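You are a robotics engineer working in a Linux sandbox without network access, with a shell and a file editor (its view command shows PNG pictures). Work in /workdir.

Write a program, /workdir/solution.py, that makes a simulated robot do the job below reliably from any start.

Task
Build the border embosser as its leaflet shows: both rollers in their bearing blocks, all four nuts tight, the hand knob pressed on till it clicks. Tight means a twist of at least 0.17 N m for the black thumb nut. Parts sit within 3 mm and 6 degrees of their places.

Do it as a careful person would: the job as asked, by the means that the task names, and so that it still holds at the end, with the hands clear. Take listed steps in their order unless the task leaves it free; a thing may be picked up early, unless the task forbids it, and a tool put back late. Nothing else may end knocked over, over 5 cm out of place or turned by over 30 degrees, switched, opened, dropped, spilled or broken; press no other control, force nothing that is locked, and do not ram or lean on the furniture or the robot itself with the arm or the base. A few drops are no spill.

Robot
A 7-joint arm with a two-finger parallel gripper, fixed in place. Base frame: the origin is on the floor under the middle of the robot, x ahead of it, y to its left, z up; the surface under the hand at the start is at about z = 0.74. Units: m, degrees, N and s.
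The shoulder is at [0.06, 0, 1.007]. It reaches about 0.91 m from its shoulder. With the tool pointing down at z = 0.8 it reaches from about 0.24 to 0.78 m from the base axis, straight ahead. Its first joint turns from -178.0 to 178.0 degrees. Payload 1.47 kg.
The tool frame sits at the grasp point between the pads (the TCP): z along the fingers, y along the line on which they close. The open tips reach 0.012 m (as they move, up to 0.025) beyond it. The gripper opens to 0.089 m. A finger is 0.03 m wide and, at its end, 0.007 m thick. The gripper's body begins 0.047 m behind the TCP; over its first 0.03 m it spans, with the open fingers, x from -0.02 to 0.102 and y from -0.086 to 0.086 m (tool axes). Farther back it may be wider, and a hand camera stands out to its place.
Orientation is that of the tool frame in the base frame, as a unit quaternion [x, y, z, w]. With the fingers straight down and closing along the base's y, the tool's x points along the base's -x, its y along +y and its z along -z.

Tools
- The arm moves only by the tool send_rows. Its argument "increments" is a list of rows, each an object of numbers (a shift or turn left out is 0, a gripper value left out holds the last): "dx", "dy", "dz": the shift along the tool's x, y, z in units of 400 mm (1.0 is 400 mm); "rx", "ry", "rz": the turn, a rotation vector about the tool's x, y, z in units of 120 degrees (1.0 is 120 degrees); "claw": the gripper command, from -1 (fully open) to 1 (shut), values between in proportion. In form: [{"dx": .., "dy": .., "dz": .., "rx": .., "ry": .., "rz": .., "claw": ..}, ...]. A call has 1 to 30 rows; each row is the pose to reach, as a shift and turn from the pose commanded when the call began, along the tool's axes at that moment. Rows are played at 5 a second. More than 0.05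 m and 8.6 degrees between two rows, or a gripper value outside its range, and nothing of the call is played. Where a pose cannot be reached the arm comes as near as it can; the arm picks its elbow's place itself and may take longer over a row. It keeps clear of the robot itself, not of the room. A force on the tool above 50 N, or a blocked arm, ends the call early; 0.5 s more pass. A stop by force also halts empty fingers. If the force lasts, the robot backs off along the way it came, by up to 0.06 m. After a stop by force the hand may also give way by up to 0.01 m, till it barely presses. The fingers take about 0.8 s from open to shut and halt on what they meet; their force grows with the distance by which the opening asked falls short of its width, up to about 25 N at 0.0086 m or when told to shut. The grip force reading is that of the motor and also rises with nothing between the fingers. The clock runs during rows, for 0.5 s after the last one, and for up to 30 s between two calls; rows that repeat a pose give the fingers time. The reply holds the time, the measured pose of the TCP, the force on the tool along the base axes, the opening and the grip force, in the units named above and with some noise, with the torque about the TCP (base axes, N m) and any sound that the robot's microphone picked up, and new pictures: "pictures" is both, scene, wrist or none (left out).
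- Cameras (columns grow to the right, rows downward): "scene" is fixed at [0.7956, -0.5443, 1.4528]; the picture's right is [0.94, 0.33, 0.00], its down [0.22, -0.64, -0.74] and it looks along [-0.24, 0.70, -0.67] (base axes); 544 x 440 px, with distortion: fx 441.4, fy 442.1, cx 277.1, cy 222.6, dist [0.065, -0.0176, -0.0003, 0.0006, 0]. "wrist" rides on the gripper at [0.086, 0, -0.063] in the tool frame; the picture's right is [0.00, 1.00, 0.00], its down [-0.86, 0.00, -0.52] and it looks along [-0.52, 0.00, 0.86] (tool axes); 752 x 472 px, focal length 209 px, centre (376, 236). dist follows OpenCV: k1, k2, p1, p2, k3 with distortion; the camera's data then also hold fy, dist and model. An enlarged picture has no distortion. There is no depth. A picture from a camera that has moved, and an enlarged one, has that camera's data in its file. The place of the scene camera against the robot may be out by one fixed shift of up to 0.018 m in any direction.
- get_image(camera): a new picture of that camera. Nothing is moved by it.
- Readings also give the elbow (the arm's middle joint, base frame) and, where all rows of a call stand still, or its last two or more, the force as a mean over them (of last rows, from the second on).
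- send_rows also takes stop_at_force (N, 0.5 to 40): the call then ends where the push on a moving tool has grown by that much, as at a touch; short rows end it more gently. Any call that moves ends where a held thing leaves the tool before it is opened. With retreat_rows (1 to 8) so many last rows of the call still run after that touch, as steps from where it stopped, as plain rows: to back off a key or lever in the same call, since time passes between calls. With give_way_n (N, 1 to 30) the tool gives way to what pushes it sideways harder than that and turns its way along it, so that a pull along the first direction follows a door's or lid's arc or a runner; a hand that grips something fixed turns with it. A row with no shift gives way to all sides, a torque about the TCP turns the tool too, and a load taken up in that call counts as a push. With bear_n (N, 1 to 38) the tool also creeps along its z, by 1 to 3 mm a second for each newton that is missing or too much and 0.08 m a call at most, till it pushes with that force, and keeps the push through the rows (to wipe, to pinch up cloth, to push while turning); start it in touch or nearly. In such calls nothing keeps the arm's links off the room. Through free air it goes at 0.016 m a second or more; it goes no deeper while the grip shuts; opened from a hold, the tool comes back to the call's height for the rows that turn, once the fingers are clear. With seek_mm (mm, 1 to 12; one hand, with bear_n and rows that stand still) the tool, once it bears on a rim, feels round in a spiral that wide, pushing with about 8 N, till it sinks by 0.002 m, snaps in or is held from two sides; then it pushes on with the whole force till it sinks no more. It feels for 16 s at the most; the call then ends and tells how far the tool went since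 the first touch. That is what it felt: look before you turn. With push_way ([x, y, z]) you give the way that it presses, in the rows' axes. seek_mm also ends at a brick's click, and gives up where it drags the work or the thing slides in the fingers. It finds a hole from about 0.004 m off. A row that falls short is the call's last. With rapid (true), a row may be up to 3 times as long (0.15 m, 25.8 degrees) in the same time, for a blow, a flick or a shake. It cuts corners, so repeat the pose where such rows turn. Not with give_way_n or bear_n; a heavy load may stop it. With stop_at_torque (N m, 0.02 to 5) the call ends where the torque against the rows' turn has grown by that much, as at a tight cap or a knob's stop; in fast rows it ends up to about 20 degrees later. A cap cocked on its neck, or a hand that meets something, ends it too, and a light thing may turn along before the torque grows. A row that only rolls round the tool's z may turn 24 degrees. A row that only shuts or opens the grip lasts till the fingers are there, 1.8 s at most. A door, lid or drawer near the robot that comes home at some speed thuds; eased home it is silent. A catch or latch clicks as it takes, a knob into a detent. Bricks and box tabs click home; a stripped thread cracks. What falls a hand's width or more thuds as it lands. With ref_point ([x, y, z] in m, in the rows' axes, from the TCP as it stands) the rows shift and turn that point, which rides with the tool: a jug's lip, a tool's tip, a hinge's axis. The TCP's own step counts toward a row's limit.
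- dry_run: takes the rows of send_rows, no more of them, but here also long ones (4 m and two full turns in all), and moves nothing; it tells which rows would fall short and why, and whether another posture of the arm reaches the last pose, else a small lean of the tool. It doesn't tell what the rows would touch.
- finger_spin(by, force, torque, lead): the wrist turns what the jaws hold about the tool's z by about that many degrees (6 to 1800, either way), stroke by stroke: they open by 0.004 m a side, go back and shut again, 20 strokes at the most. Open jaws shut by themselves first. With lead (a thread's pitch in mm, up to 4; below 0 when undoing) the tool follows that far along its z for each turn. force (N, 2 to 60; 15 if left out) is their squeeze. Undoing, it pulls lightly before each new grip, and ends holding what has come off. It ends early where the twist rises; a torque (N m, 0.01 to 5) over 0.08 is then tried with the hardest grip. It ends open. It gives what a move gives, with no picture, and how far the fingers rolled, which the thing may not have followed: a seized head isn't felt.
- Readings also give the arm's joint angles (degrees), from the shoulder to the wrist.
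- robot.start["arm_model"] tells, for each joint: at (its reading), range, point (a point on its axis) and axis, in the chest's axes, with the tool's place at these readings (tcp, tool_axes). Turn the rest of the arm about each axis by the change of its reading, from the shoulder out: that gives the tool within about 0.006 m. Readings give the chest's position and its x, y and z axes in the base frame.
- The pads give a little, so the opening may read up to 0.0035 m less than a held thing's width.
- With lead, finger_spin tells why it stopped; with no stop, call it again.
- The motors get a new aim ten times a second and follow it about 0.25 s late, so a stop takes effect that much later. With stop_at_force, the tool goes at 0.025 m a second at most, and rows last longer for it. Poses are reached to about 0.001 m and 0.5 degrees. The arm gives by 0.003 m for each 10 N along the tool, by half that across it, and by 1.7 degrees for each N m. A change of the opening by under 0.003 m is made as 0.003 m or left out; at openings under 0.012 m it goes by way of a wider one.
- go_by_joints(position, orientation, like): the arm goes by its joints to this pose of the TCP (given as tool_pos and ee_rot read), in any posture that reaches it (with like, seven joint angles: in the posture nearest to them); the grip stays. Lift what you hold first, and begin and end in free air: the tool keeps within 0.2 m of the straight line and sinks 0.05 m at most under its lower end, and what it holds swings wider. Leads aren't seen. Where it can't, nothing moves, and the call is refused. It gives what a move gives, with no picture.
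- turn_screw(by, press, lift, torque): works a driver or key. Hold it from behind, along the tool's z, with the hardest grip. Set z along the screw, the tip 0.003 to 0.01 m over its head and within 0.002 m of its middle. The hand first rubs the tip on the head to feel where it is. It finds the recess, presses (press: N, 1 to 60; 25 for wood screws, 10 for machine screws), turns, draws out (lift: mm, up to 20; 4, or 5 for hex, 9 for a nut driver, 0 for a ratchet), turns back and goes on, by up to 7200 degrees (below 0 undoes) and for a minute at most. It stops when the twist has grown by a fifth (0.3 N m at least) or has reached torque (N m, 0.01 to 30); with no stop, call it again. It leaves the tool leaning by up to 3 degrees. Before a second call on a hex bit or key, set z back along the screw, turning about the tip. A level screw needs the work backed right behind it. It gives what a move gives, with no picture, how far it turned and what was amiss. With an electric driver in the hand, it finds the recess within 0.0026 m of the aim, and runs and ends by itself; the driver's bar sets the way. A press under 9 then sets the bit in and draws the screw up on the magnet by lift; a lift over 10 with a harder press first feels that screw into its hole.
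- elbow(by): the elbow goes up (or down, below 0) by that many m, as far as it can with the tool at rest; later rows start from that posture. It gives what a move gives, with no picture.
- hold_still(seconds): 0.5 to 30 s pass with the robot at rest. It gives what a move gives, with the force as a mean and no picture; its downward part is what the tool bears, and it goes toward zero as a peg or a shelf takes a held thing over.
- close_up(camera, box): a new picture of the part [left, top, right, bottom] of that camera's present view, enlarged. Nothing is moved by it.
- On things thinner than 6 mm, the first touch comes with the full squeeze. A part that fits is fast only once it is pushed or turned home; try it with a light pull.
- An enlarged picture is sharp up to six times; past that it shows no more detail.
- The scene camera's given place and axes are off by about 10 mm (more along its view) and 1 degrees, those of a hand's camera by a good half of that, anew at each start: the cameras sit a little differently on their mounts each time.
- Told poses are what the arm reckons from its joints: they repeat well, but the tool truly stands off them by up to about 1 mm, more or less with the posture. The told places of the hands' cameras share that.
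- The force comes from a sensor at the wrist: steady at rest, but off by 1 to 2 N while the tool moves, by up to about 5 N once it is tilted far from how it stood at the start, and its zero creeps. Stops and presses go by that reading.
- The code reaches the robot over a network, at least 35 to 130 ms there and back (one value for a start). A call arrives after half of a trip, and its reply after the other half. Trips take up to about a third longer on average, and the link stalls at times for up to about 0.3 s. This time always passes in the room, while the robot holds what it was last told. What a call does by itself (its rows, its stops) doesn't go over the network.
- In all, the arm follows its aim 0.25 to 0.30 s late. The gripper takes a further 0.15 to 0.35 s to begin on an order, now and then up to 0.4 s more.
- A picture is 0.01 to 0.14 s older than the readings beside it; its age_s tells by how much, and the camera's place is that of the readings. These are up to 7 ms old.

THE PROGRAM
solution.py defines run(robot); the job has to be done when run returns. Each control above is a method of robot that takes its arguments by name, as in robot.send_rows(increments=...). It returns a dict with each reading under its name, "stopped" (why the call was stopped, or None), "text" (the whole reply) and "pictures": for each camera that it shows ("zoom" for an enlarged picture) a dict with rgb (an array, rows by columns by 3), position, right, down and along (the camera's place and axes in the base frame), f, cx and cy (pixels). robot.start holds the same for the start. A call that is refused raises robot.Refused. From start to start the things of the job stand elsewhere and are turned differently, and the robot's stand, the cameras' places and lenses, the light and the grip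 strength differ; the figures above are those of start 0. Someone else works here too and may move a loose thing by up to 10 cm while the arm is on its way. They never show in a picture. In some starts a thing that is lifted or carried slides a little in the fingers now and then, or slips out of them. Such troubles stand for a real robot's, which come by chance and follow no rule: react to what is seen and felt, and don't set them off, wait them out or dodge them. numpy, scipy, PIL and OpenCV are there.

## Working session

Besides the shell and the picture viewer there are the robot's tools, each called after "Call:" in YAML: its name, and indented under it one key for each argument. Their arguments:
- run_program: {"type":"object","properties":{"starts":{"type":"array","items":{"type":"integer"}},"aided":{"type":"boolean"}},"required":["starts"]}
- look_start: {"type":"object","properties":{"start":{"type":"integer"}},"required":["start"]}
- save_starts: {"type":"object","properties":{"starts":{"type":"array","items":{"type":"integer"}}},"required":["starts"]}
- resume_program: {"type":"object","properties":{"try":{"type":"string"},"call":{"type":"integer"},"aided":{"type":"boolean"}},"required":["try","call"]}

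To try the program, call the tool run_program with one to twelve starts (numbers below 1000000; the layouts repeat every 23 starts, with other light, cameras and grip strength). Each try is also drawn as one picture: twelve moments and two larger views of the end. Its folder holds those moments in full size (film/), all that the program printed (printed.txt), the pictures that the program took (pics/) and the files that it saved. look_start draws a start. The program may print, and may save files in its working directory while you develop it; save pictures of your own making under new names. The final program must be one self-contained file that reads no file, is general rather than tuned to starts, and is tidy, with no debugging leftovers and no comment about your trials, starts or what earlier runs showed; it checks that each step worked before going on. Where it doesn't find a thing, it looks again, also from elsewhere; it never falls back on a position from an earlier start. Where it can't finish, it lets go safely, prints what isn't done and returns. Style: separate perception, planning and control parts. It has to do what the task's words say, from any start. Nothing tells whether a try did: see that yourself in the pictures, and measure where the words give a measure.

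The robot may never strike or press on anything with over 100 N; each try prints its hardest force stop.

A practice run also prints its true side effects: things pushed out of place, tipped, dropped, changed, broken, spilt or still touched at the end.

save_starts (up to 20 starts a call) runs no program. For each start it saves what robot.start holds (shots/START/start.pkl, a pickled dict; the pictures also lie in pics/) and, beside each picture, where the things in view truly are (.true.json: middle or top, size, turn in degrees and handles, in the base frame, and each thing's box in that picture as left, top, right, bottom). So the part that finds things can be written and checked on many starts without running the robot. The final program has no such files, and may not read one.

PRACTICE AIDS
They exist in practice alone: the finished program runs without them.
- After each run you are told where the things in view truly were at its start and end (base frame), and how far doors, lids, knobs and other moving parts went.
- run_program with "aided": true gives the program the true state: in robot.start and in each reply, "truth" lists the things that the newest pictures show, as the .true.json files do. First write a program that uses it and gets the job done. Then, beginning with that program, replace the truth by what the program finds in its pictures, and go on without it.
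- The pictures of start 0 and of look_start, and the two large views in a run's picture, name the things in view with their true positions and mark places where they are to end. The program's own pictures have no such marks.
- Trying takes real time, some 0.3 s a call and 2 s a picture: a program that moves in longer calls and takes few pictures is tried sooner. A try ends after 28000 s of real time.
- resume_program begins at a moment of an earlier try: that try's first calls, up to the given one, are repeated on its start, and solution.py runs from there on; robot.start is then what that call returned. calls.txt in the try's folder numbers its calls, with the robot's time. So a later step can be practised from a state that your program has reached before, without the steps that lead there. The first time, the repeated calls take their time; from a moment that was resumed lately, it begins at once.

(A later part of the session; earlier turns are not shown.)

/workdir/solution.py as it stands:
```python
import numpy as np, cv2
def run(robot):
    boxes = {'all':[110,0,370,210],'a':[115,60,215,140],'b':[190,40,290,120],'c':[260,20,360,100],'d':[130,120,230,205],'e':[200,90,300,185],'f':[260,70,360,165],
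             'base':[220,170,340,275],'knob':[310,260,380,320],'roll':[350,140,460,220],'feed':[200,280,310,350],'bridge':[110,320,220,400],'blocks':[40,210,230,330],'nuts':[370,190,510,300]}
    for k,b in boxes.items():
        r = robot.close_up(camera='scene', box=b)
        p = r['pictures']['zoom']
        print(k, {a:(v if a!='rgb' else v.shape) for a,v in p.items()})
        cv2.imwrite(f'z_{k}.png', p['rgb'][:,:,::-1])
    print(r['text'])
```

View /workdir/view/leaf.png

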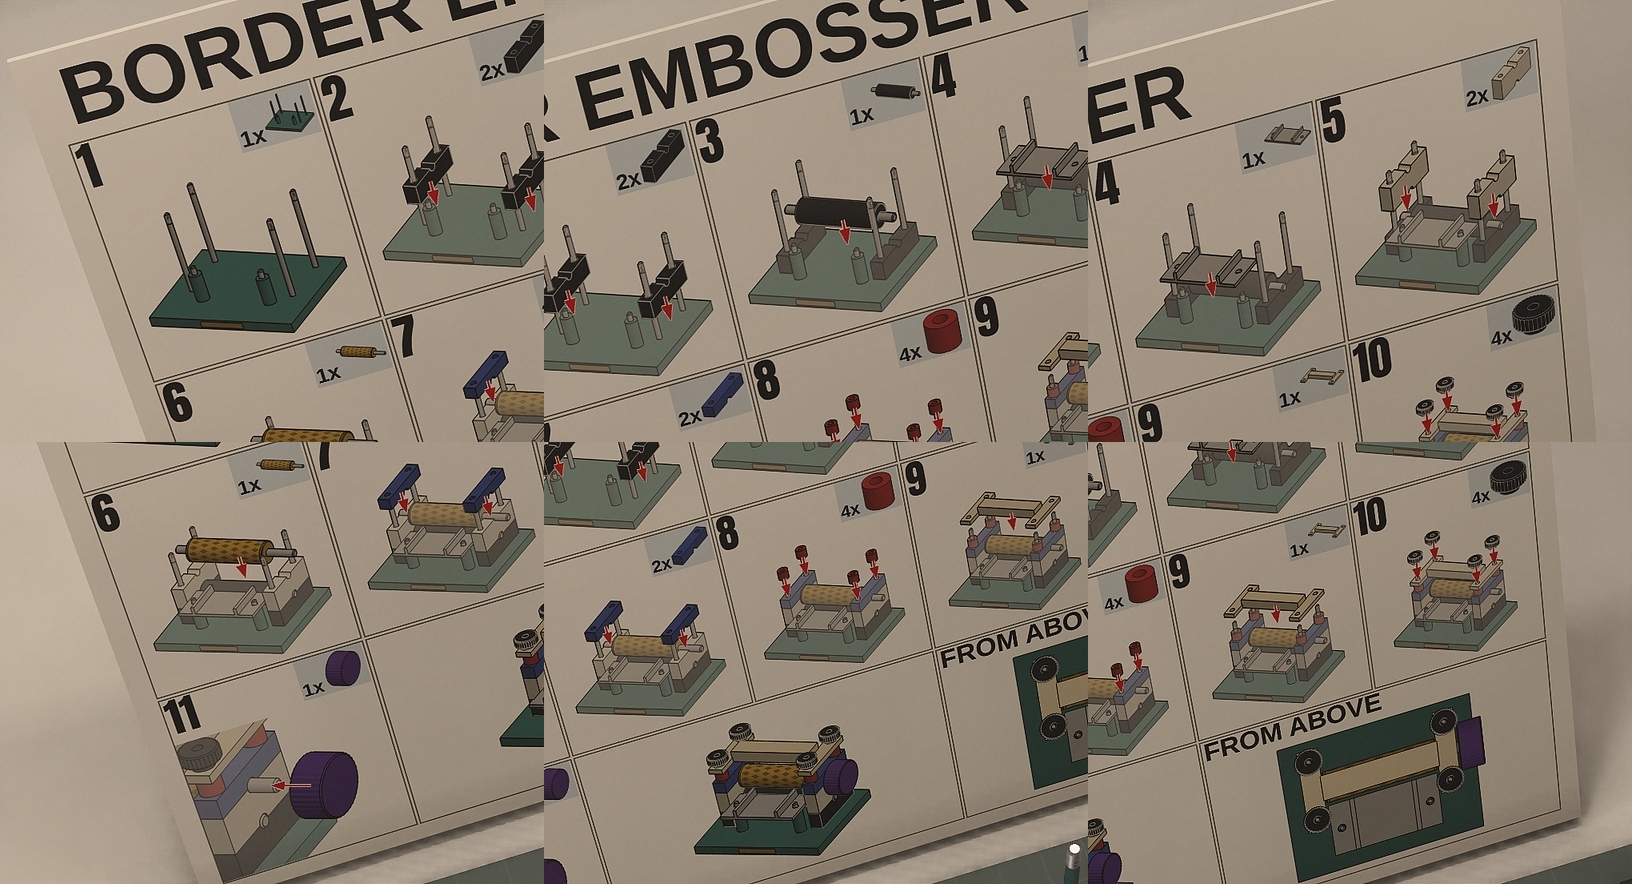

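View /workdir/view/parts.png

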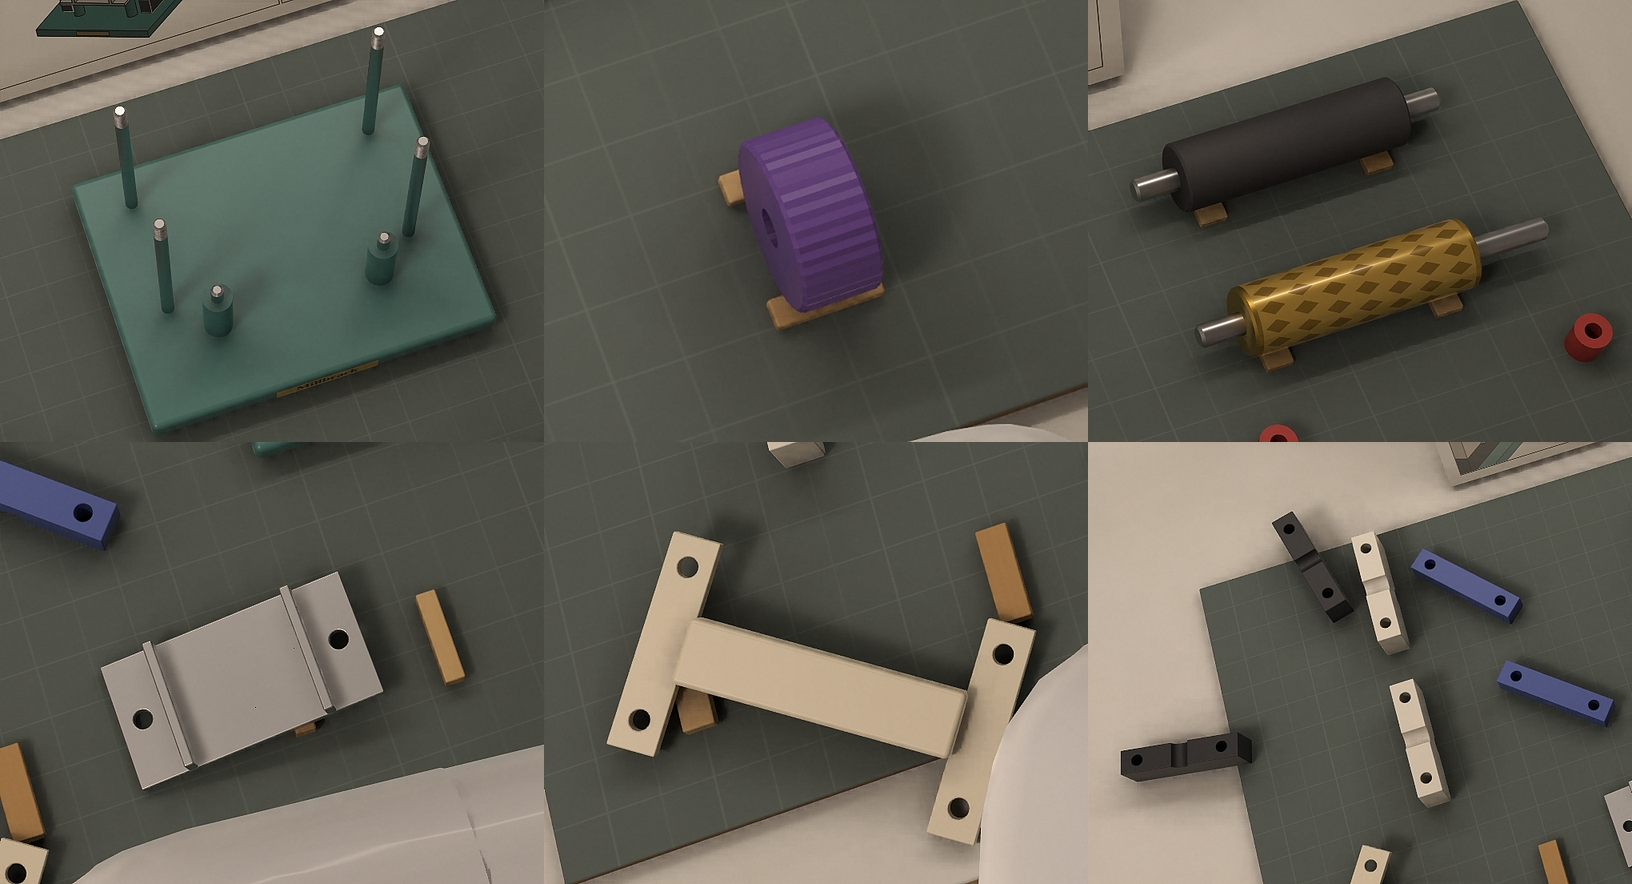

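View /workdir/runs/003_start7/film.png

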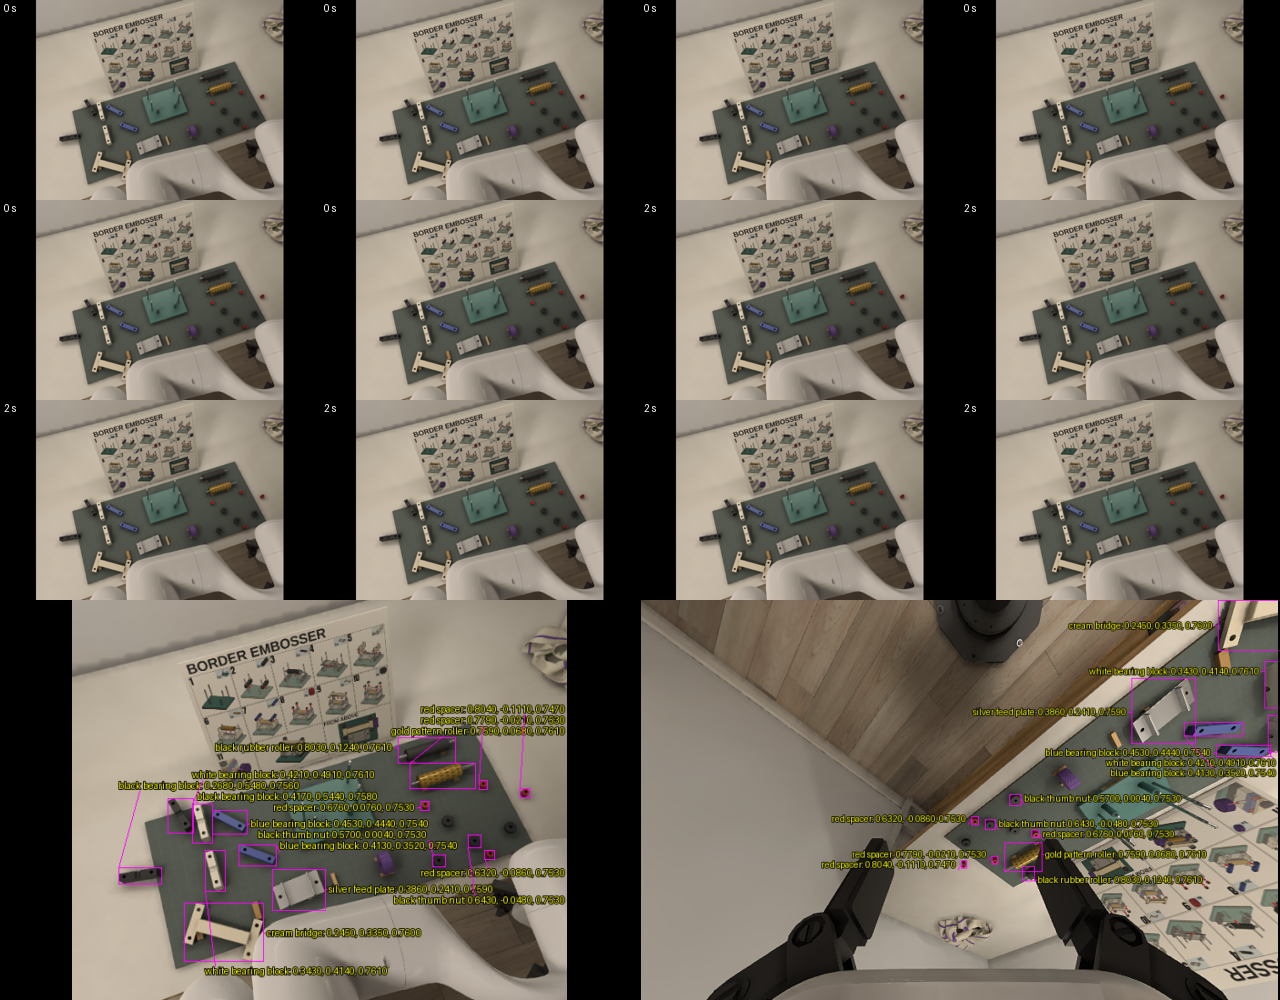

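```bash
cd /workdir; python3 -c "
import pickle, numpy as np
from scipy.spatial.transform import Rotation as R
np.set_printoptions(precision=4,suppress=True,linewidth=200)
for i in range(12):
    s=pickle.load(open(f'shots/{i}/start.pkl','rb'))
    w=s['pictures']['wrist']; m=s['arm_model']
    Rt=R.from_quat(s['ee_rot']).as_matrix()
    Ra=np.array(m['tool_axes']).T
    C=np.c_[w['right'],w['down'],w['along']]
    print(i, Ra.T@(w['position']-s['tool_pos']), (Ra.T@C).T.ravel(), w['f'], w['cx'],w['cy'], s['chest position'], np.array(m['tcp'])+s['chest position']-s['tool_pos'], s['joint angles'], s['grip_width'], w.get('dist'))
"
```

```text
0 [ 0.0858 -0.0004 -0.0646] [ 0.0006  1.      0.0002 -0.856   0.0007 -0.517  -0.517   0.0002  0.856 ] 208.6 376.0 236.0 [0.0, -0.0, 1.0071] [0.0001 0.0003 0.    ] [35.9, 1.6, 3.0, 107.1, -0.1, 71.3, -141.0] 0.0889 None
1 [ 0.0865  0.0001 -0.0642] [ 0.0003  1.     -0.0004 -0.8564  0.0001 -0.5163 -0.5163  0.0005  0.8564] 208.6 376.0 236.0 [-0.0001, -0.0001, 1.0071] [ 0.     -0.0002  0.0002] [88.1, 61.5, -116.1, 122.2, 52.3, 94.2, 137.7] 0.0889 None
2 [ 0.0889  0.0006 -0.0627] [ 0.0006  1.     -0.0001 -0.856   0.0004 -0.517  -0.517   0.0003  0.856 ] 208.6 376.0 236.0 [-0.0001, 0.0001, 1.0071] [0.     0.0001 0.0001] [-104.6, -45.2, 62.2, 118.6, 38.9, 87.3, 126.3] 0.089 None
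3 [ 0.086   0.0007 -0.0648] [-0.0011  1.     -0.0011 -0.8566 -0.0015 -0.5162 -0.5162  0.0005  0.8566] 208.6 376.0 236.0 [-0.0, 0.0001, 1.0069] [0.0001 0.0001 0.0001] [45.5, -27.2, -2.0, 139.2, -1.0, 68.1, -135.9] 0.0888 None
4 [ 0.0868 -0.0004 -0.0644] [ 0.0005  1.      0.     -0.8565  0.0004 -0.5163 -0.5163  0.0003  0.8565] 208.6 376.0 236.0 [0.0001, 0.0001, 1.0069] [ 0.      0.0001 -0.0001] [47.1, 2.8, 1.2, 94.5, -0.2, 82.8, -131.5] 0.0887 None
5 [ 0.0855 -0.     -0.0643] [ 0.0005  1.      0.0005 -0.856   0.0007 -0.5169 -0.5169 -0.0001  0.856 ] 208.6 376.0 236.0 [0.0, 0.0001, 1.0071] [ 0.0001 -0.      0.    ] [53.7, -23.8, -0.2, 135.5, 0.0, 68.2, -126.4] 0.0887 None
6 [ 0.086  -0.0005 -0.0643] [-0.0022  1.     -0.0003 -0.8566 -0.002  -0.516  -0.516  -0.0008  0.8566] 208.6 376.0 236.0 [0.0001, 0.0, 1.007] [ 0.0002  0.0001 -0.0001] [78.7, -4.5, 2.8, 111.1, 0.2, 73.4, -98.5] 0.0887 None
7 [ 0.0859 -0.0005 -0.0644] [-0.0015  1.      0.0017 -0.8556 -0.0004 -0.5176 -0.5176 -0.0022  0.8556] 208.6 376.0 236.0 [-0.0, 0.0001, 1.0071] [0.     0.     0.0001] [-101.6, -43.0, 60.7, 116.2, 36.5, 88.6, 129.9] 0.0887 None
8 [ 0.0863  0.0005 -0.0645] [ 0.0005  1.     -0.0018 -0.8555 -0.0005 -0.5178 -0.5178  0.0018  0.8555] 208.6 376.0 236.0 [0.0001, -0.0, 1.0072] [ 0.0002 -0.0001  0.0002] [89.3, -38.0, -65.7, 120.2, -34.8, 79.8, -143.8] 0.0887 None
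9 [ 0.0864  0.0004 -0.0644] [ 0.0011  1.      0.0004 -0.8556  0.0012 -0.5176 -0.5176  0.0002  0.8556] 208.6 376.0 236.0 [0.0001, -0.0001, 1.0069] [ 0.0001 -0.0002 -0.0001] [90.6, -33.0, -71.9, 111.7, -31.6, 81.1, -152.9] 0.0888 None
10 [ 0.0864 -0.0004 -0.0645] [-0.0012  1.      0.0004 -0.8558 -0.0008 -0.5173 -0.5173 -0.001   0.8558] 208.6 376.0 236.0 [0.0001, -0.0001, 1.007] [ 0.0002 -0.0001  0.0001] [74.0, -13.8, -0.6, 126.0, -0.2, 67.8, -106.5] 0.0888 None
11 [ 0.0853 -0.0001 -0.0646] [ 0.0014  1.     -0.0003 -0.8557  0.001  -0.5174 -0.5174  0.001   0.8557] 208.6 376.0 236.0 [0.0001, -0.0001, 1.0068] [ 0.0003 -0.0003 -0.0002] [53.5, -30.7, -16.1, 124.7, -8.2, 85.1, -139.8] 0.0889 None
```

```bash
mkdir -p /workdir/dev && cd /workdir && cat > dev/basic.py <<'EOF'
import numpy as np, cv2, pickle
from scipy.spatial.transform import Rotation as Rot
np.set_printoptions(precision=4,suppress=True,linewidth=200)
def down(yaw, lean=0.0, lean_dir=0.0):
    """tool pointing down; yaw = heading in which the camera looks"""
    R = Rot.from_euler('z', yaw, degrees=True).as_matrix() @ np.diag([-1.,1,-1])
    a = np.radians(lean_dir)
    return Rot.from_rotvec(np.radians(lean)*np.array([np.sin(a), -np.cos(a), 0])).as_matrix() @ R
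class Bot:
    def __init__(s, robot):
        s.r = robot; s.log=[]; s.upd(robot.start); s.claw=-1
    def upd(s, o, tag=''):
        if 'tool_pos' in o:
            s.o=o; s.p=np.array(o['tool_pos']); s.R=Rot.from_quat(o['ee_rot']).as_matrix()
        s.log.append((tag,{k:v for k,v in o.items()}))
        return o
    def go(s, p, R=None, claw=None, step=0.045, hold=1, pictures='none', **kw):
        R = s.R if R is None else R
        d = s.R.T@(np.array(p)-s.p); rv = Rot.from_matrix(s.R.T@R).as_rotvec(degrees=True)
        n = int(max(1,np.ceil(np.linalg.norm(d)/step),np.ceil(np.linalg.norm(rv)/8)))
        if n+hold>30:
            s.go(s.p+s.R@d/2, s.R@Rot.from_rotvec(rv/2,degrees=True).as_matrix(), claw, step, 0)
            return s.go(p,R,claw,step,hold,pictures,**kw)
        rows=[]
        for i in list(range(1,n+1))+[n]*hold:
            a=d*i/n/0.4; b=rv*i/n/120
            row=dict(dx=a[0],dy=a[1],dz=a[2],rx=b[0],ry=b[1],rz=b[2])
            if claw is not None: row['claw']=claw
            rows.append({k:float(v) for k,v in row.items()})
        o=s.upd(s.r.send_rows(increments=rows,pictures=pictures,**kw),'go')
        print('go',np.array(p),'err mm',(s.p-p)*1000,'deg',Rot.from_matrix(s.R@R.T).as_rotvec(degrees=True),'F',o['ft_force'],'w',o['grip_width'],o['grip_force'],'t',o['time_s'],o['stopped'])
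        return o
    def zoom(s, cam, box, tag=''):
        return s.upd(s.r.close_up(camera=cam, box=[int(b) for b in box]),'zoom '+tag)
    def zoom_at(s, pic, cam, P, half, tag=''):
        C=np.c_[pic['right'],pic['down'],pic['along']]; q=C.T@(np.array(P)-pic['position'])
        u,v=pic['cx']+pic['f']*q[0]/q[2], pic['cy']+pic['f']*q[1]/q[2]; h=half*pic['f']/q[2]
        H,W=pic['rgb'].shape[:2]
        return s.zoom(cam,[max(0,u-h),max(0,v-h*H/W),min(W,u+h),min(H,v+h*H/W)],tag)
    def save(s): pickle.dump(s.log,open('log.pkl','wb'))
def cam_pose(target, dist, yaw, pitch):
    """tool pose whose camera looks at target; pitch = lean of the tool (0: tool straight down)"""
    R=down(yaw,pitch,yaw)
    along=R@np.array([-0.517,0,0.856]); c=np.array(target)-dist*along
    return c-R@np.array([0.086,0,-0.064]), R
EOF
cat dev/basic.py > solution.py; cat >> solution.py <<'EOF'
def run(robot):
    b=Bot(robot)
    base=np.array([0.614,0.223,0.79])
    first=True
    for dist,yaw,pitch in [(0.24,45,0),(0.24,45,-20),(0.26,45,20),(0.24,0,0),(0.24,-45,0),(0.24,90,0),(0.24,135,-10),(0.20,45,-10),(0.32,20,-15)]:
        p,R=cam_pose(base,dist,yaw,pitch)
        o=b.go(p,R,pictures='both' if first else 'wrist')
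        if first: print(o['text']); sc=o['pictures']['scene']
        z=b.zoom_at(o['pictures']['wrist'],'wrist',base,0.13,'base')
        if first: print(z['text'], z.keys())
        if yaw in (45,135,-45) and pitch<=0 and pitch>-15: b.zoom_at(sc,'scene',b.p+[0,0,0.06],0.16,'grip')
        first=False
    b.save()
EOF
```

```text
(no output)
```

Call:
run_program:
  starts: [0]

```text
start 0: the program ran to its end; ended at 18 s after 22 calls; force stops 0; side effects: none; picture: runs/004_start0/film.png
truly, at the start (base frame, m): black bearing block middle [0.287, 0.517, 0.752], turned -88.0 degrees; black bearing block middle [0.396, 0.502, 0.758], turned -65.0 degrees; white bearing block middle [0.456, 0.456, 0.761], turned -45.0 degrees; white bearing block middle [0.363, 0.397, 0.761], turned 92.0 degrees; blue bearing block middle [0.59, 0.547, 0.748], turned 41.0 degrees; blue bearing block middle [0.468, 0.255, 0.754], turned 149.0 degrees; black rubber roller middle [0.838, 0.088, 0.761], turned -135.0 degrees; gold pattern roller middle [0.794, 0.033, 0.761], turned -136.0 degrees; silver feed plate middle [0.466, 0.133, 0.761], turned 33.0 degrees; cream bridge middle [0.304, 0.304, 0.762], turned -45.0 degrees; red spacer middle [0.665, 0.035, 0.753], turned -45.0 degrees; red spacer middle [0.725, 0.03, 0.753], turned -160.0 degrees; red spacer middle [0.685, -0.129, 0.753], turned -168.0 degrees; red spacer middle [0.772, -0.119, 0.753], turned 102.0 degrees; black thumb nut middle [0.615, -0.014, 0.753], turned -45.0 degrees; black thumb nut middle [0.73, -0.05, 0.753], turned -16.0 degrees
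truly, at the end (base frame, m): black bearing block middle [0.287, 0.517, 0.752], turned -88.0 degrees; black bearing block middle [0.396, 0.502, 0.758], turned -65.0 degrees; white bearing block middle [0.456, 0.456, 0.761], turned -45.0 degrees; white bearing block middle [0.363, 0.397, 0.761], turned 92.0 degrees; blue bearing block middle [0.59, 0.547, 0.748], turned 41.0 degrees; blue bearing block middle [0.468, 0.255, 0.754], turned 149.0 degrees; black rubber roller middle [0.838, 0.088, 0.761], turned -135.0 degrees; gold pattern roller middle [0.794, 0.033, 0.761], turned -136.0 degrees; silver feed plate middle [0.466, 0.133, 0.761], turned 33.0 degrees; cream bridge middle [0.304, 0.304, 0.762], turned -45.0 degrees; red spacer middle [0.665, 0.035, 0.753], turned -45.0 degrees; red spacer middle [0.725, 0.03, 0.753], turned -160.0 degrees; red spacer middle [0.685, -0.129, 0.753], turned -168.0 degrees; red spacer middle [0.772, -0.119, 0.753], turned 102.0 degrees; black thumb nut middle [0.615, -0.014, 0.753], turned -45.0 degrees; black thumb nut middle [0.73, -0.05, 0.753], turned -16.0 degrees
go [0.5871 0.1961 0.9314] err mm [ 0.4266 -0.2734  0.46  ] deg [-0.1058 -0.0438  0.0282] F [-0.1, 0.1, -0.1] w 0.0889 0.1 t 2.4 None
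time_s: 2.4
tool_pos: [0.5875, 0.1958, 0.9319]
ee_rot: [-0.383, 0.924, -0.001, 0.0]
ft_force: [-0.1, 0.1, -0.1]
moment: [-0.01, -0.02, 0.0]
grip_width: 0.0889
grip_force: 0.1
joint angles: [-35.6, 47.3, 78.1, 94.6, -47.3, 78.3, -175.4]
elbow: [0.2712, -0.0879, 1.198]
joints allow a turn about the tool's z of: [360.0, 0.0]
chest position: [0.0, -0.0, 1.0071]
chest axes: [[1.0, -0.0001, 0.0], [0.0001, 1.0, 0.0], [0.0, 0.0, 1.0]]
3.34 times; it has an f, cx and cy of its own dict_keys(['stopped', 'text', '3.34 times; it has an f, cx and cy of its own', 'pictures'])
go [0.6229 0.2319 0.9359] err mm [-8.5038 -5.8038 -1.2343] deg [ 3.1518 -2.8892  0.0742] F [-0.7, -0.2, 0.1] w 0.0889 0.0 t 3.9 None
go [0.5435 0.1525 0.9224] err mm [ 0.2202 -1.0798  0.463 ] deg [-0.26    0.1926 -0.0013] F [0.1, 0.2, 0.1] w 0.0889 0.0 t 5.8 None
go [0.5759 0.223  0.9314] err mm [0.28 0.2  0.36] deg [ 0.1146 -0.3438 -0.1146] F [0.0, -0.1, 0.0] w 0.0889 0.0 t 8.1 None
go [0.5871 0.2499 0.9314] err mm [ 0.4266 -0.4266 -0.84  ] deg [-0.0182  0.2555 -0.0282] F [0.0, 0.0, 0.1] w 0.0889 0.0 t 10.3 None
go [0.614  0.1849 0.9314] err mm [-6.9  16.68  0.06] deg [  0.1647  -0.1647 -35.4862] F [-0.1, 0.0, -0.3] w 0.0889 0.1 t 13.8 None
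go [0.6232 0.2138 0.9359] err mm [-16.2504 -12.0496  -4.8037] deg [ 11.0658   0.7969 -80.3508] F [0.2, 0.0, -0.2] w 0.0889 0.1 t 14.7 None
go [0.615  0.224  0.8986] err mm [ 0.0539 -0.7461  0.1071] deg [-0.2471  0.0734 -0.1476] F [0.0, -0.1, -0.3] w 0.0889 0.0 t 16.1 None
go [0.5929 0.2153 1.0133] err mm [-0.0491 -0.3381 -0.3277] deg [0.2034 0.0944 0.1874] F [0.1, -0.2, -0.1] w 0.0889 0.1 t 17.9 None
```

```bash
cd /workdir; cat > dev/mont.py <<'EOF'
import sys, cv2, numpy as np
def mont(ims, cols, out, scale=1.0):
    ims=[cv2.imread(i) if isinstance(i,str) else i for i in ims]
    if scale!=1: ims=[cv2.resize(i,None,fx=scale,fy=scale,interpolation=cv2.INTER_AREA) for i in ims]
    h=max(i.shape[0] for i in ims); w=max(i.shape[1] for i in ims)
    rows=(len(ims)+cols-1)//cols
    M=np.zeros((rows*h,cols*w,3),np.uint8)
    for k,i in enumerate(ims): M[k//cols*h:k//cols*h+i.shape[0],k%cols*w:k%cols*w+i.shape[1]]=i
    cv2.imwrite(out,M)
if __name__=='__main__':
    mont(sys.argv[3:],int(sys.argv[1]),'/workdir/view/m.png',float(sys.argv[2]))
EOF
cd runs/004_start0/pics; ls *.png | tr '\n' ' '; python3 /workdir/dev/mont.py 2 1 001_wrist.png 002_zoom.png 003_zoom.png 005_zoom.png 007_zoom.png 011_zoom.png
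```

```text
000_scene.png 000_wrist.png 001_scene.png 001_wrist.png 002_zoom.png 003_zoom.png 004_wrist.png 005_zoom.png 006_wrist.png 007_zoom.png 008_wrist.png 010_zoom.png 011_wrist.png 012_zoom.png 013_zoom.png 014_wrist.png 016_zoom.png 017_wrist.png 018_zoom.png 019_zoom.png 020_wrist.png 021_zoom.png 022_zoom.png 023_wrist.png 024_zoom.png [ WARN:0@0.051] global loadsave.cpp:275 findDecoder imread_('011_zoom.png'): can't open/read file: check file path/integrity
Traceback (most recent call last):
  File "/workdir/dev/mont.py", line 11, in <module>
    mont(sys.argv[3:],int(sys.argv[1]),'/workdir/view/m.png',float(sys.argv[2]))
    ~~~~^^^^^^^^^^^^^^^^^^^^^^^^^^^^^^^^^^^^^^^^^^^^^^^^^^^^^^^^^^^^^^^^^^^^^^^^
  File "/workdir/dev/mont.py", line 5, in mont
    h=max(i.shape[0] for i in ims); w=max(i.shape[1] for i in ims)
  File "/workdir/dev/mont.py", line 5, in <genexpr>
    h=max(i.shape[0] for i in ims); w=max(i.shape[1] for i in ims)
          ^^^^^^^
AttributeError: 'NoneType' object has no attribute 'shape'
```

View /workdir/view/m.png

```text
The path /workdir/view/m.png does not exist. Please provide a valid path.
```

```bash
cd /workdir/runs/004_start0/pics; python3 /workdir/dev/mont.py 2 1 001_wrist.png 002_zoom.png 003_zoom.png 005_zoom.png 007_zoom.png 013_zoom.png
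```

```text
(no output)
```

View /workdir/view/m.png

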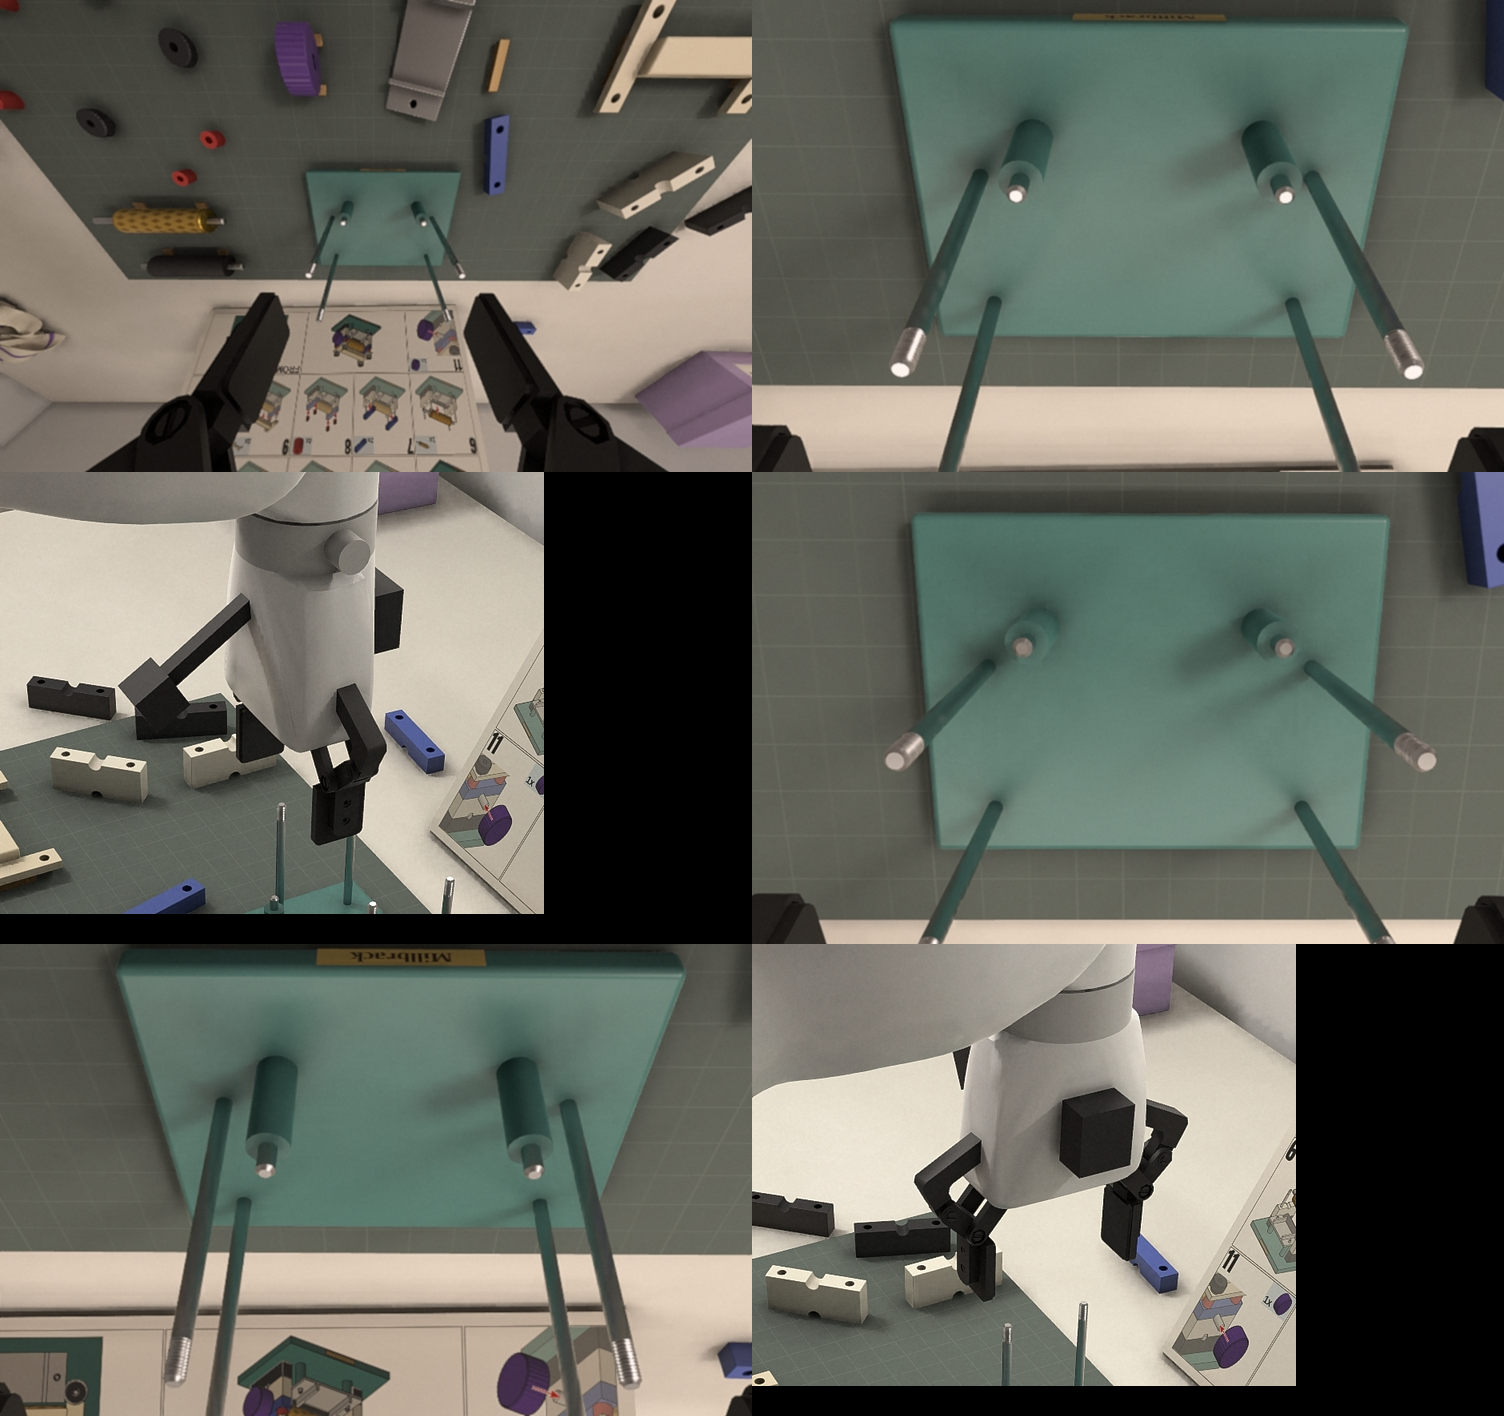

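```bash
cd /workdir; cat > dev/chk1.py <<'EOF'
import pickle, numpy as np, sys
from scipy.spatial.transform import Rotation as Rot
np.set_printoptions(precision=4,suppress=True,linewidth=200)
log=pickle.load(open(sys.argv[1],'rb'))
m=log[0][1]['arm_model']
def fk(q):
    R=np.array(m['tool_axes']).T; p=np.array(m['tcp'])
    for j in range(6,-1,-1):
        Q=Rot.from_rotvec(np.array(m['axis'][j])/np.linalg.norm(m['axis'][j])*np.radians(q[j]-m['at'][j])).as_matrix()
        c=np.array(m['point'][j]); p=c+Q@(p-c); R=Q@R
    return p,R
for tag,o in log:
    if 'tool_pos' in o:
        last=o
        w=o.get('pictures',{}).get('wrist')
        if w is None: continue
        Rt=Rot.from_quat(o['ee_rot']).as_matrix(); C=np.c_[w['right'],w['down'],w['along']]
        p,R=fk(o['joint angles'])
        print(Rt.T@(w['position']-o['tool_pos'])*1000, Rot.from_matrix(Rt.T@C).as_euler('zyx',degrees=True), 'fk',(p+o['chest position']-o['tool_pos'])*1000, o['joint angles'])
    elif 'zoom' in o['pictures'] and 'base' in tag:
        z=o['pictures']['zoom']; Cz=np.c_[z['right'],z['down'],z['along']]
        print('     zoom shift', (z['position']-w['position'])*1000, Rot.from_matrix(Cz@C.T).as_rotvec(degrees=True), z['f'], z['cx'], z['cy'], z['rgb'].shape)
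EOF
python3 dev/chk1.py runs/004_start0/log.pkl
```

```text
[ 85.8  -0.3 -64.6] [ 89.9904 -31.1102   0.0226] fk [0.2994 0.0869 0.4975] [35.9, 1.6, 3.0, 107.1, -0.1, 71.3, -141.0]
[ 86.3168  -0.6426 -64.6329] [ 90.0114 -31.0403  -0.0153] fk [-0.5541  0.6851 -0.0628] [-35.6, 47.3, 78.1, 94.6, -47.3, 78.3, -175.4]
     zoom shift [-0.1  0.1  0. ] [-0.0154  0.004  -0.0052] 697.2 374.3 237.7 (472, 752, 3)
[ 87.1442  -0.2706 -63.974 ] [ 90.0225 -31.1829  -0.0283] fk [-0.3312 -0.0413 -0.1321] [-7.6, 72.7, 94.4, 54.9, -76.4, 118.9, -175.1]
     zoom shift [ 1.  -1.7 -0.1] [-0.1596  0.0649 -0.2395] 691.1 384.3 236.0 (472, 752, 3)
[ 86.1325  -0.5943 -64.4719] [ 89.9891 -31.1969   0.0675] fk [ 0.3322 -0.0442  0.1141] [-61.1, 90.5, 109.3, 124.1, -85.9, 87.5, -161.3]
     zoom shift [ 0.  -0.1  0.1] [-0.001  -0.0161 -0.016 ] 754.2 372.4 236.0 (472, 752, 3)
[ 86.2134  -0.2441 -64.6189] [ 89.9654 -31.0829   0.0607] fk [-0.2198  0.2336 -0.5343] [-32.5, 75.5, 102.3, 92.7, -74.9, 101.0, -116.6]
     zoom shift [ 0.2 -0.1 -0.1] [-0.0121  0.     -0.0005] 697.2 377.7 241.0 (472, 752, 3)
[ 85.1132  -0.3314 -64.6503] [ 90.0152 -31.0634  -0.0003] fk [ 0.2414 -0.1704  0.4138] [-26.9, 72.4, 98.1, 86.3, -72.5, 98.9, -72.8]
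     zoom shift [-0.1 -0.1  0.1] [ 0.0162 -0.0087  0.0246] 691.1 374.3 239.3 (472, 752, 3)
[ 86.2713  -0.7495 -64.6059] [ 89.9806 -31.1261  -0.0242] fk [-0.2484  0.1435 -0.0113] [-29.9, 82.3, 107.9, 86.5, -83.1, 108.0, -175.6]
     zoom shift [-0.1  0.  -0.1] [-0.0228  0.0091 -0.0385] 669.8 355.1 279.3 (472, 752, 3)
[ 86.2463  -0.7639 -64.7061] [ 89.9359 -31.1189  -0.0588] fk [ 0.0853  0.0134 -0.2803] [-27.0, 89.6, 115.5, 86.5, -91.4, 115.3, -175.2]
     zoom shift [ 0.1 -0.2  0. ] [-0.0375 -0.0072 -0.0417] 669.8 356.7 279.3 (472, 752, 3)
[ 86.7951  -0.6426 -64.5141] [ 89.8768 -31.2123  -0.0775] fk [ 0.0905 -0.625   0.3388] [-15.3, 85.8, 109.0, 69.9, -90.7, 119.3, -169.2]
     zoom shift [ 0.   0.1 -0.4] [ 0.016   0.0006 -0.0083] 582.6 374.6 234.6 (472, 752, 3)
[ 86.3629  -0.3808 -64.3196] [ 89.9136 -31.1613   0.0365] fk [-0.2637  0.276   0.3674] [-6.8, 73.2, 112.4, 49.4, -82.6, 130.9, -149.8]
     zoom shift [ 0.  -0.1  0. ] [-0.0094  0.0138  0.0015] 928.2 378.2 236.0 (472, 752, 3)
```

```bash
cd /workdir; cat dev/basic.py > solution.py; cat >> solution.py <<'EOF'
def run(robot):
    b=Bot(robot)
    R=down(225); 
    o=b.upd(robot.go_by_joints(position=[0.40,0.27,1.0],orientation=[float(x) for x in Rot.from_matrix(R).as_quat()],like=[40,0,0,100,0,100,0]))
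    print(o['text'])
    o=b.upd(robot.get_image(camera='wrist')); print(o.keys())
    T={'base':([0.473,0.294,0.80],0.15),'blue':([0.368,0.474,0.755],0.075),'white':([0.237,0.449,0.761],0.075),'black':([0.177,0.501,0.758],0.075),'bridge':([0.163,0.375,0.762],0.11),
       'feed':([0.346,0.182,0.753],0.085),'knob':([0.406,0.135,0.77],0.06),'nut':([0.482,0.077,0.753],0.06),'spacer':([0.54,0.041,0.753],0.06),'gold':([0.653,0.104,0.761],0.12),'rubber':([0.697,0.159,0.761],0.12)}
    for k,(P,h) in T.items():
        az=np.degrees(np.arctan2(P[1],P[0]-0.06))
        views=[(0.24,180-100,0),(0.235,180,-22),(0.27,180+100,12)]
        if k in('gold','rubber'): views=[(0.24,180-110,10),(0.235,180,-22),(0.27,180+120,12)]
        if k=='base': views=[(0.24,70,0),(0.22,130,0),(0.22,180,-25),(0.24,230,10),(0.26,300,15),(0.32,180,-10)]
        for dist,yaw,pitch in views:
            p,R=cam_pose(P,dist,az+yaw,pitch)
            o=b.go(p,R,pictures='wrist',hold=3)
            print(k,o['joint angles'])
            b.zoom_at(o['pictures']['wrist'],'wrist',P,h,k)
    b.save()
EOF
```

```text
(no output)
```

Call:
run_program:
  starts: [5]
  aided: true

```text
start 5: the program ran to its end; ended at 123 s after 74 calls; force stops 0; side effects: none; picture: runs/005_start5/film.png
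truly, at the start (base frame, m): black bearing block middle [0.177, 0.501, 0.758], turned -39.0 degrees; black bearing block middle [0.096, 0.55, 0.752], turned -8.0 degrees; white bearing block middle [0.315, 0.527, 0.761], turned -45.0 degrees; white bearing block middle [0.237, 0.449, 0.761], turned -45.0 degrees; blue bearing block middle [0.368, 0.474, 0.754], turned -45.0 degrees; blue bearing block middle [0.267, 0.314, 0.754], turned -65.0 degrees; black rubber roller middle [0.697, 0.159, 0.761], turned -135.0 degrees; gold pattern roller middle [0.653, 0.104, 0.761], turned -136.0 degrees; silver feed plate middle [0.346, 0.182, 0.753], turned -155.0 degrees; cream bridge middle [0.163, 0.375, 0.762], turned -45.0 degrees; red spacer middle [0.648, -0.021, 0.753], turned -150.0 degrees; red spacer middle [0.54, 0.041, 0.753], turned -127.0 degrees; red spacer middle [0.585, -0.052, 0.753], turned 145.0 degrees; red spacer middle [0.673, -0.107, 0.747], turned -118.0 degrees; black thumb nut middle [0.482, 0.077, 0.753], turned 160.0 degrees; black thumb nut middle [0.468, 0.016, 0.753], turned -55.0 degrees
truly, at the end (base frame, m): black bearing block middle [0.177, 0.501, 0.758], turned -39.0 degrees; white bearing block middle [0.237, 0.449, 0.761], turned -45.0 degrees; black rubber roller middle [0.697, 0.159, 0.761], turned -135.0 degrees; gold pattern roller middle [0.653, 0.104, 0.761], turned -136.0 degrees; silver feed plate middle [0.346, 0.182, 0.753], turned -155.0 degrees; red spacer middle [0.648, -0.021, 0.753], turned -150.0 degrees; red spacer middle [0.54, 0.041, 0.753], turned -127.0 degrees; red spacer middle [0.585, -0.052, 0.753], turned 145.0 degrees; red spacer middle [0.673, -0.107, 0.747], turned -118.0 degrees; black thumb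 nut middle [0.482, 0.077, 0.753], turned 160.0 degrees; black thumb nut middle [0.468, 0.016, 0.753], turned -55.0 degrees; black thumb nut middle [0.556, -0.011, 0.753], turned 8.0 degrees; black thumb nut middle [0.638, -0.065, 0.753], turned 133.0 degrees; purple hand knob middle [0.407, 0.138, 0.768], turned -132.0 degrees; teal embosser base middle [0.467, 0.297, 0.805], turned -45.0 degrees; embosser leaflet middle [0.636, 0.47, 0.873], turned -49.0 degrees
.3607 0.2095 0.9223] err mm [0.3027 0.0324 0.074 ] deg [-0.1147 -0.0636 -0.2187] F [0.0, -0.3, 0.0] w 0.0887 0.1 t 85.8 None
knob [-44.5, 75.3, 114.5, 133.6, -68.2, 107.4, -28.4]
go [0.4822 0.0389 0.8944] err mm [-22.8264  32.8793   5.06  ] deg [  0.9102  -3.0287 -28.6813] F [0.6, 0.0, -0.3] w 0.0887 0.1 t 89.8 None
nut [-61.8, 105.6, 119.4, 131.6, -85.7, 120.8, -175.4]
go [0.4638 0.0737 0.8935] err mm [-4.8294 -1.5845  6.4308] deg [  25.6726   14.4489 -125.5726] F [0.3, 0.0, -0.2] w 0.0887 0.1 t 90.8 None
nut [-57.6, 111.9, 123.3, 131.6, -89.3, 127.7, -175.5]
go [0.4517 0.1587 0.9053] err mm [ 0.1987 -0.3297  0.574 ] deg [-0.1004  0.315  -0.0573] F [0.3, -0.1, 0.1] w 0.0887 0.0 t 95.6 None
nut [-47.6, 81.7, 110.3, 124.3, -77.6, 112.1, -32.0]
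go [0.5366 0.0031 0.8944] err mm [-18.4031  33.8282   1.46  ] deg [  0.4955  -3.643  -33.1258] F [0.0, 0.1, -0.2] w 0.0887 0.0 t 99.8 None
spacer [-63.5, 99.0, 115.1, 122.0, -87.9, 114.5, -175.5]
go [0.5216 0.0394 0.8935] err mm [-3.4964 -2.628   2.4308] deg [  28.0817   10.7341 -130.1921] F [0.0, 0.1, -0.1] w 0.0887 0.1 t 100.8 None
spacer [-63.5, 98.9, 115.1, 122.0, -87.9, 114.5, -175.5]
go [0.5176 0.1252 0.9053] err mm [ 0.7868 -0.0413 -0.126 ] deg [-0.1187  0.0506 -0.2665] F [0.3, -0.1, -0.2] w 0.0887 0.1 t 105.4 None
spacer [-45.1, 87.8, 111.2, 113.9, -86.4, 118.3, -36.5]
go [0.6422 0.0429 0.8937] err mm [-29.6668  19.2095   2.0213] deg [ -0.0544  -0.8663 -35.2797] F [0.4, -0.1, -0.1] w 0.0887 0.1 t 109.4 None
gold [-57.1, 92.0, 108.5, 106.5, -88.3, 98.1, -175.5]
go [0.6348 0.1008 0.9015] err mm [-22.507  -38.3093  -5.6692] deg [  38.3575   18.6462 -140.2445] F [0.5, -0.1, -0.2] w 0.0887 0.0 t 110.4 None
gold [-57.2, 92.1, 108.5, 106.6, -88.4, 98.0, -175.4]
go [0.597  0.1708 0.9133] err mm [-0.1327 -0.3238  0.874 ] deg [ 0.0594  0.0602 -0.0377] F [0.3, -0.3, -0.1] w 0.0887 0.0 t 114.2 None
gold [-35.8, 79.7, 104.3, 98.5, -88.7, 107.2, -67.5]
go [0.6905 0.0973 0.8937] err mm [-27.829   22.424    5.4213] deg [  0.0008  -0.679  -39.6949] F [0.2, -0.4, 0.0] w 0.0887 0.0 t 117.6 None
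rubber [-42.7, 90.4, 108.1, 92.0, -91.2, 97.9, -175.4]
go [0.6791 0.1545 0.9015] err mm [-16.4792 -34.8268  -2.3692] deg [  38.2638   20.2537 -144.531 ] F [0.2, -0.2, 0.0] w 0.0887 0.1 t 118.6 None
rubber [-42.7, 90.3, 108.1, 92.0, -91.3, 97.8, -175.3]
go [0.6364 0.2217 0.9133] err mm [ 0.1665 -0.3854  0.774 ] deg [ 0.3104 -0.1106 -0.0483] F [0.2, -0.1, 0.1] w 0.0887 0.1 t 122.4 None
rubber [-23.2, 81.6, 104.2, 84.4, -94.6, 108.1, -74.2]
```

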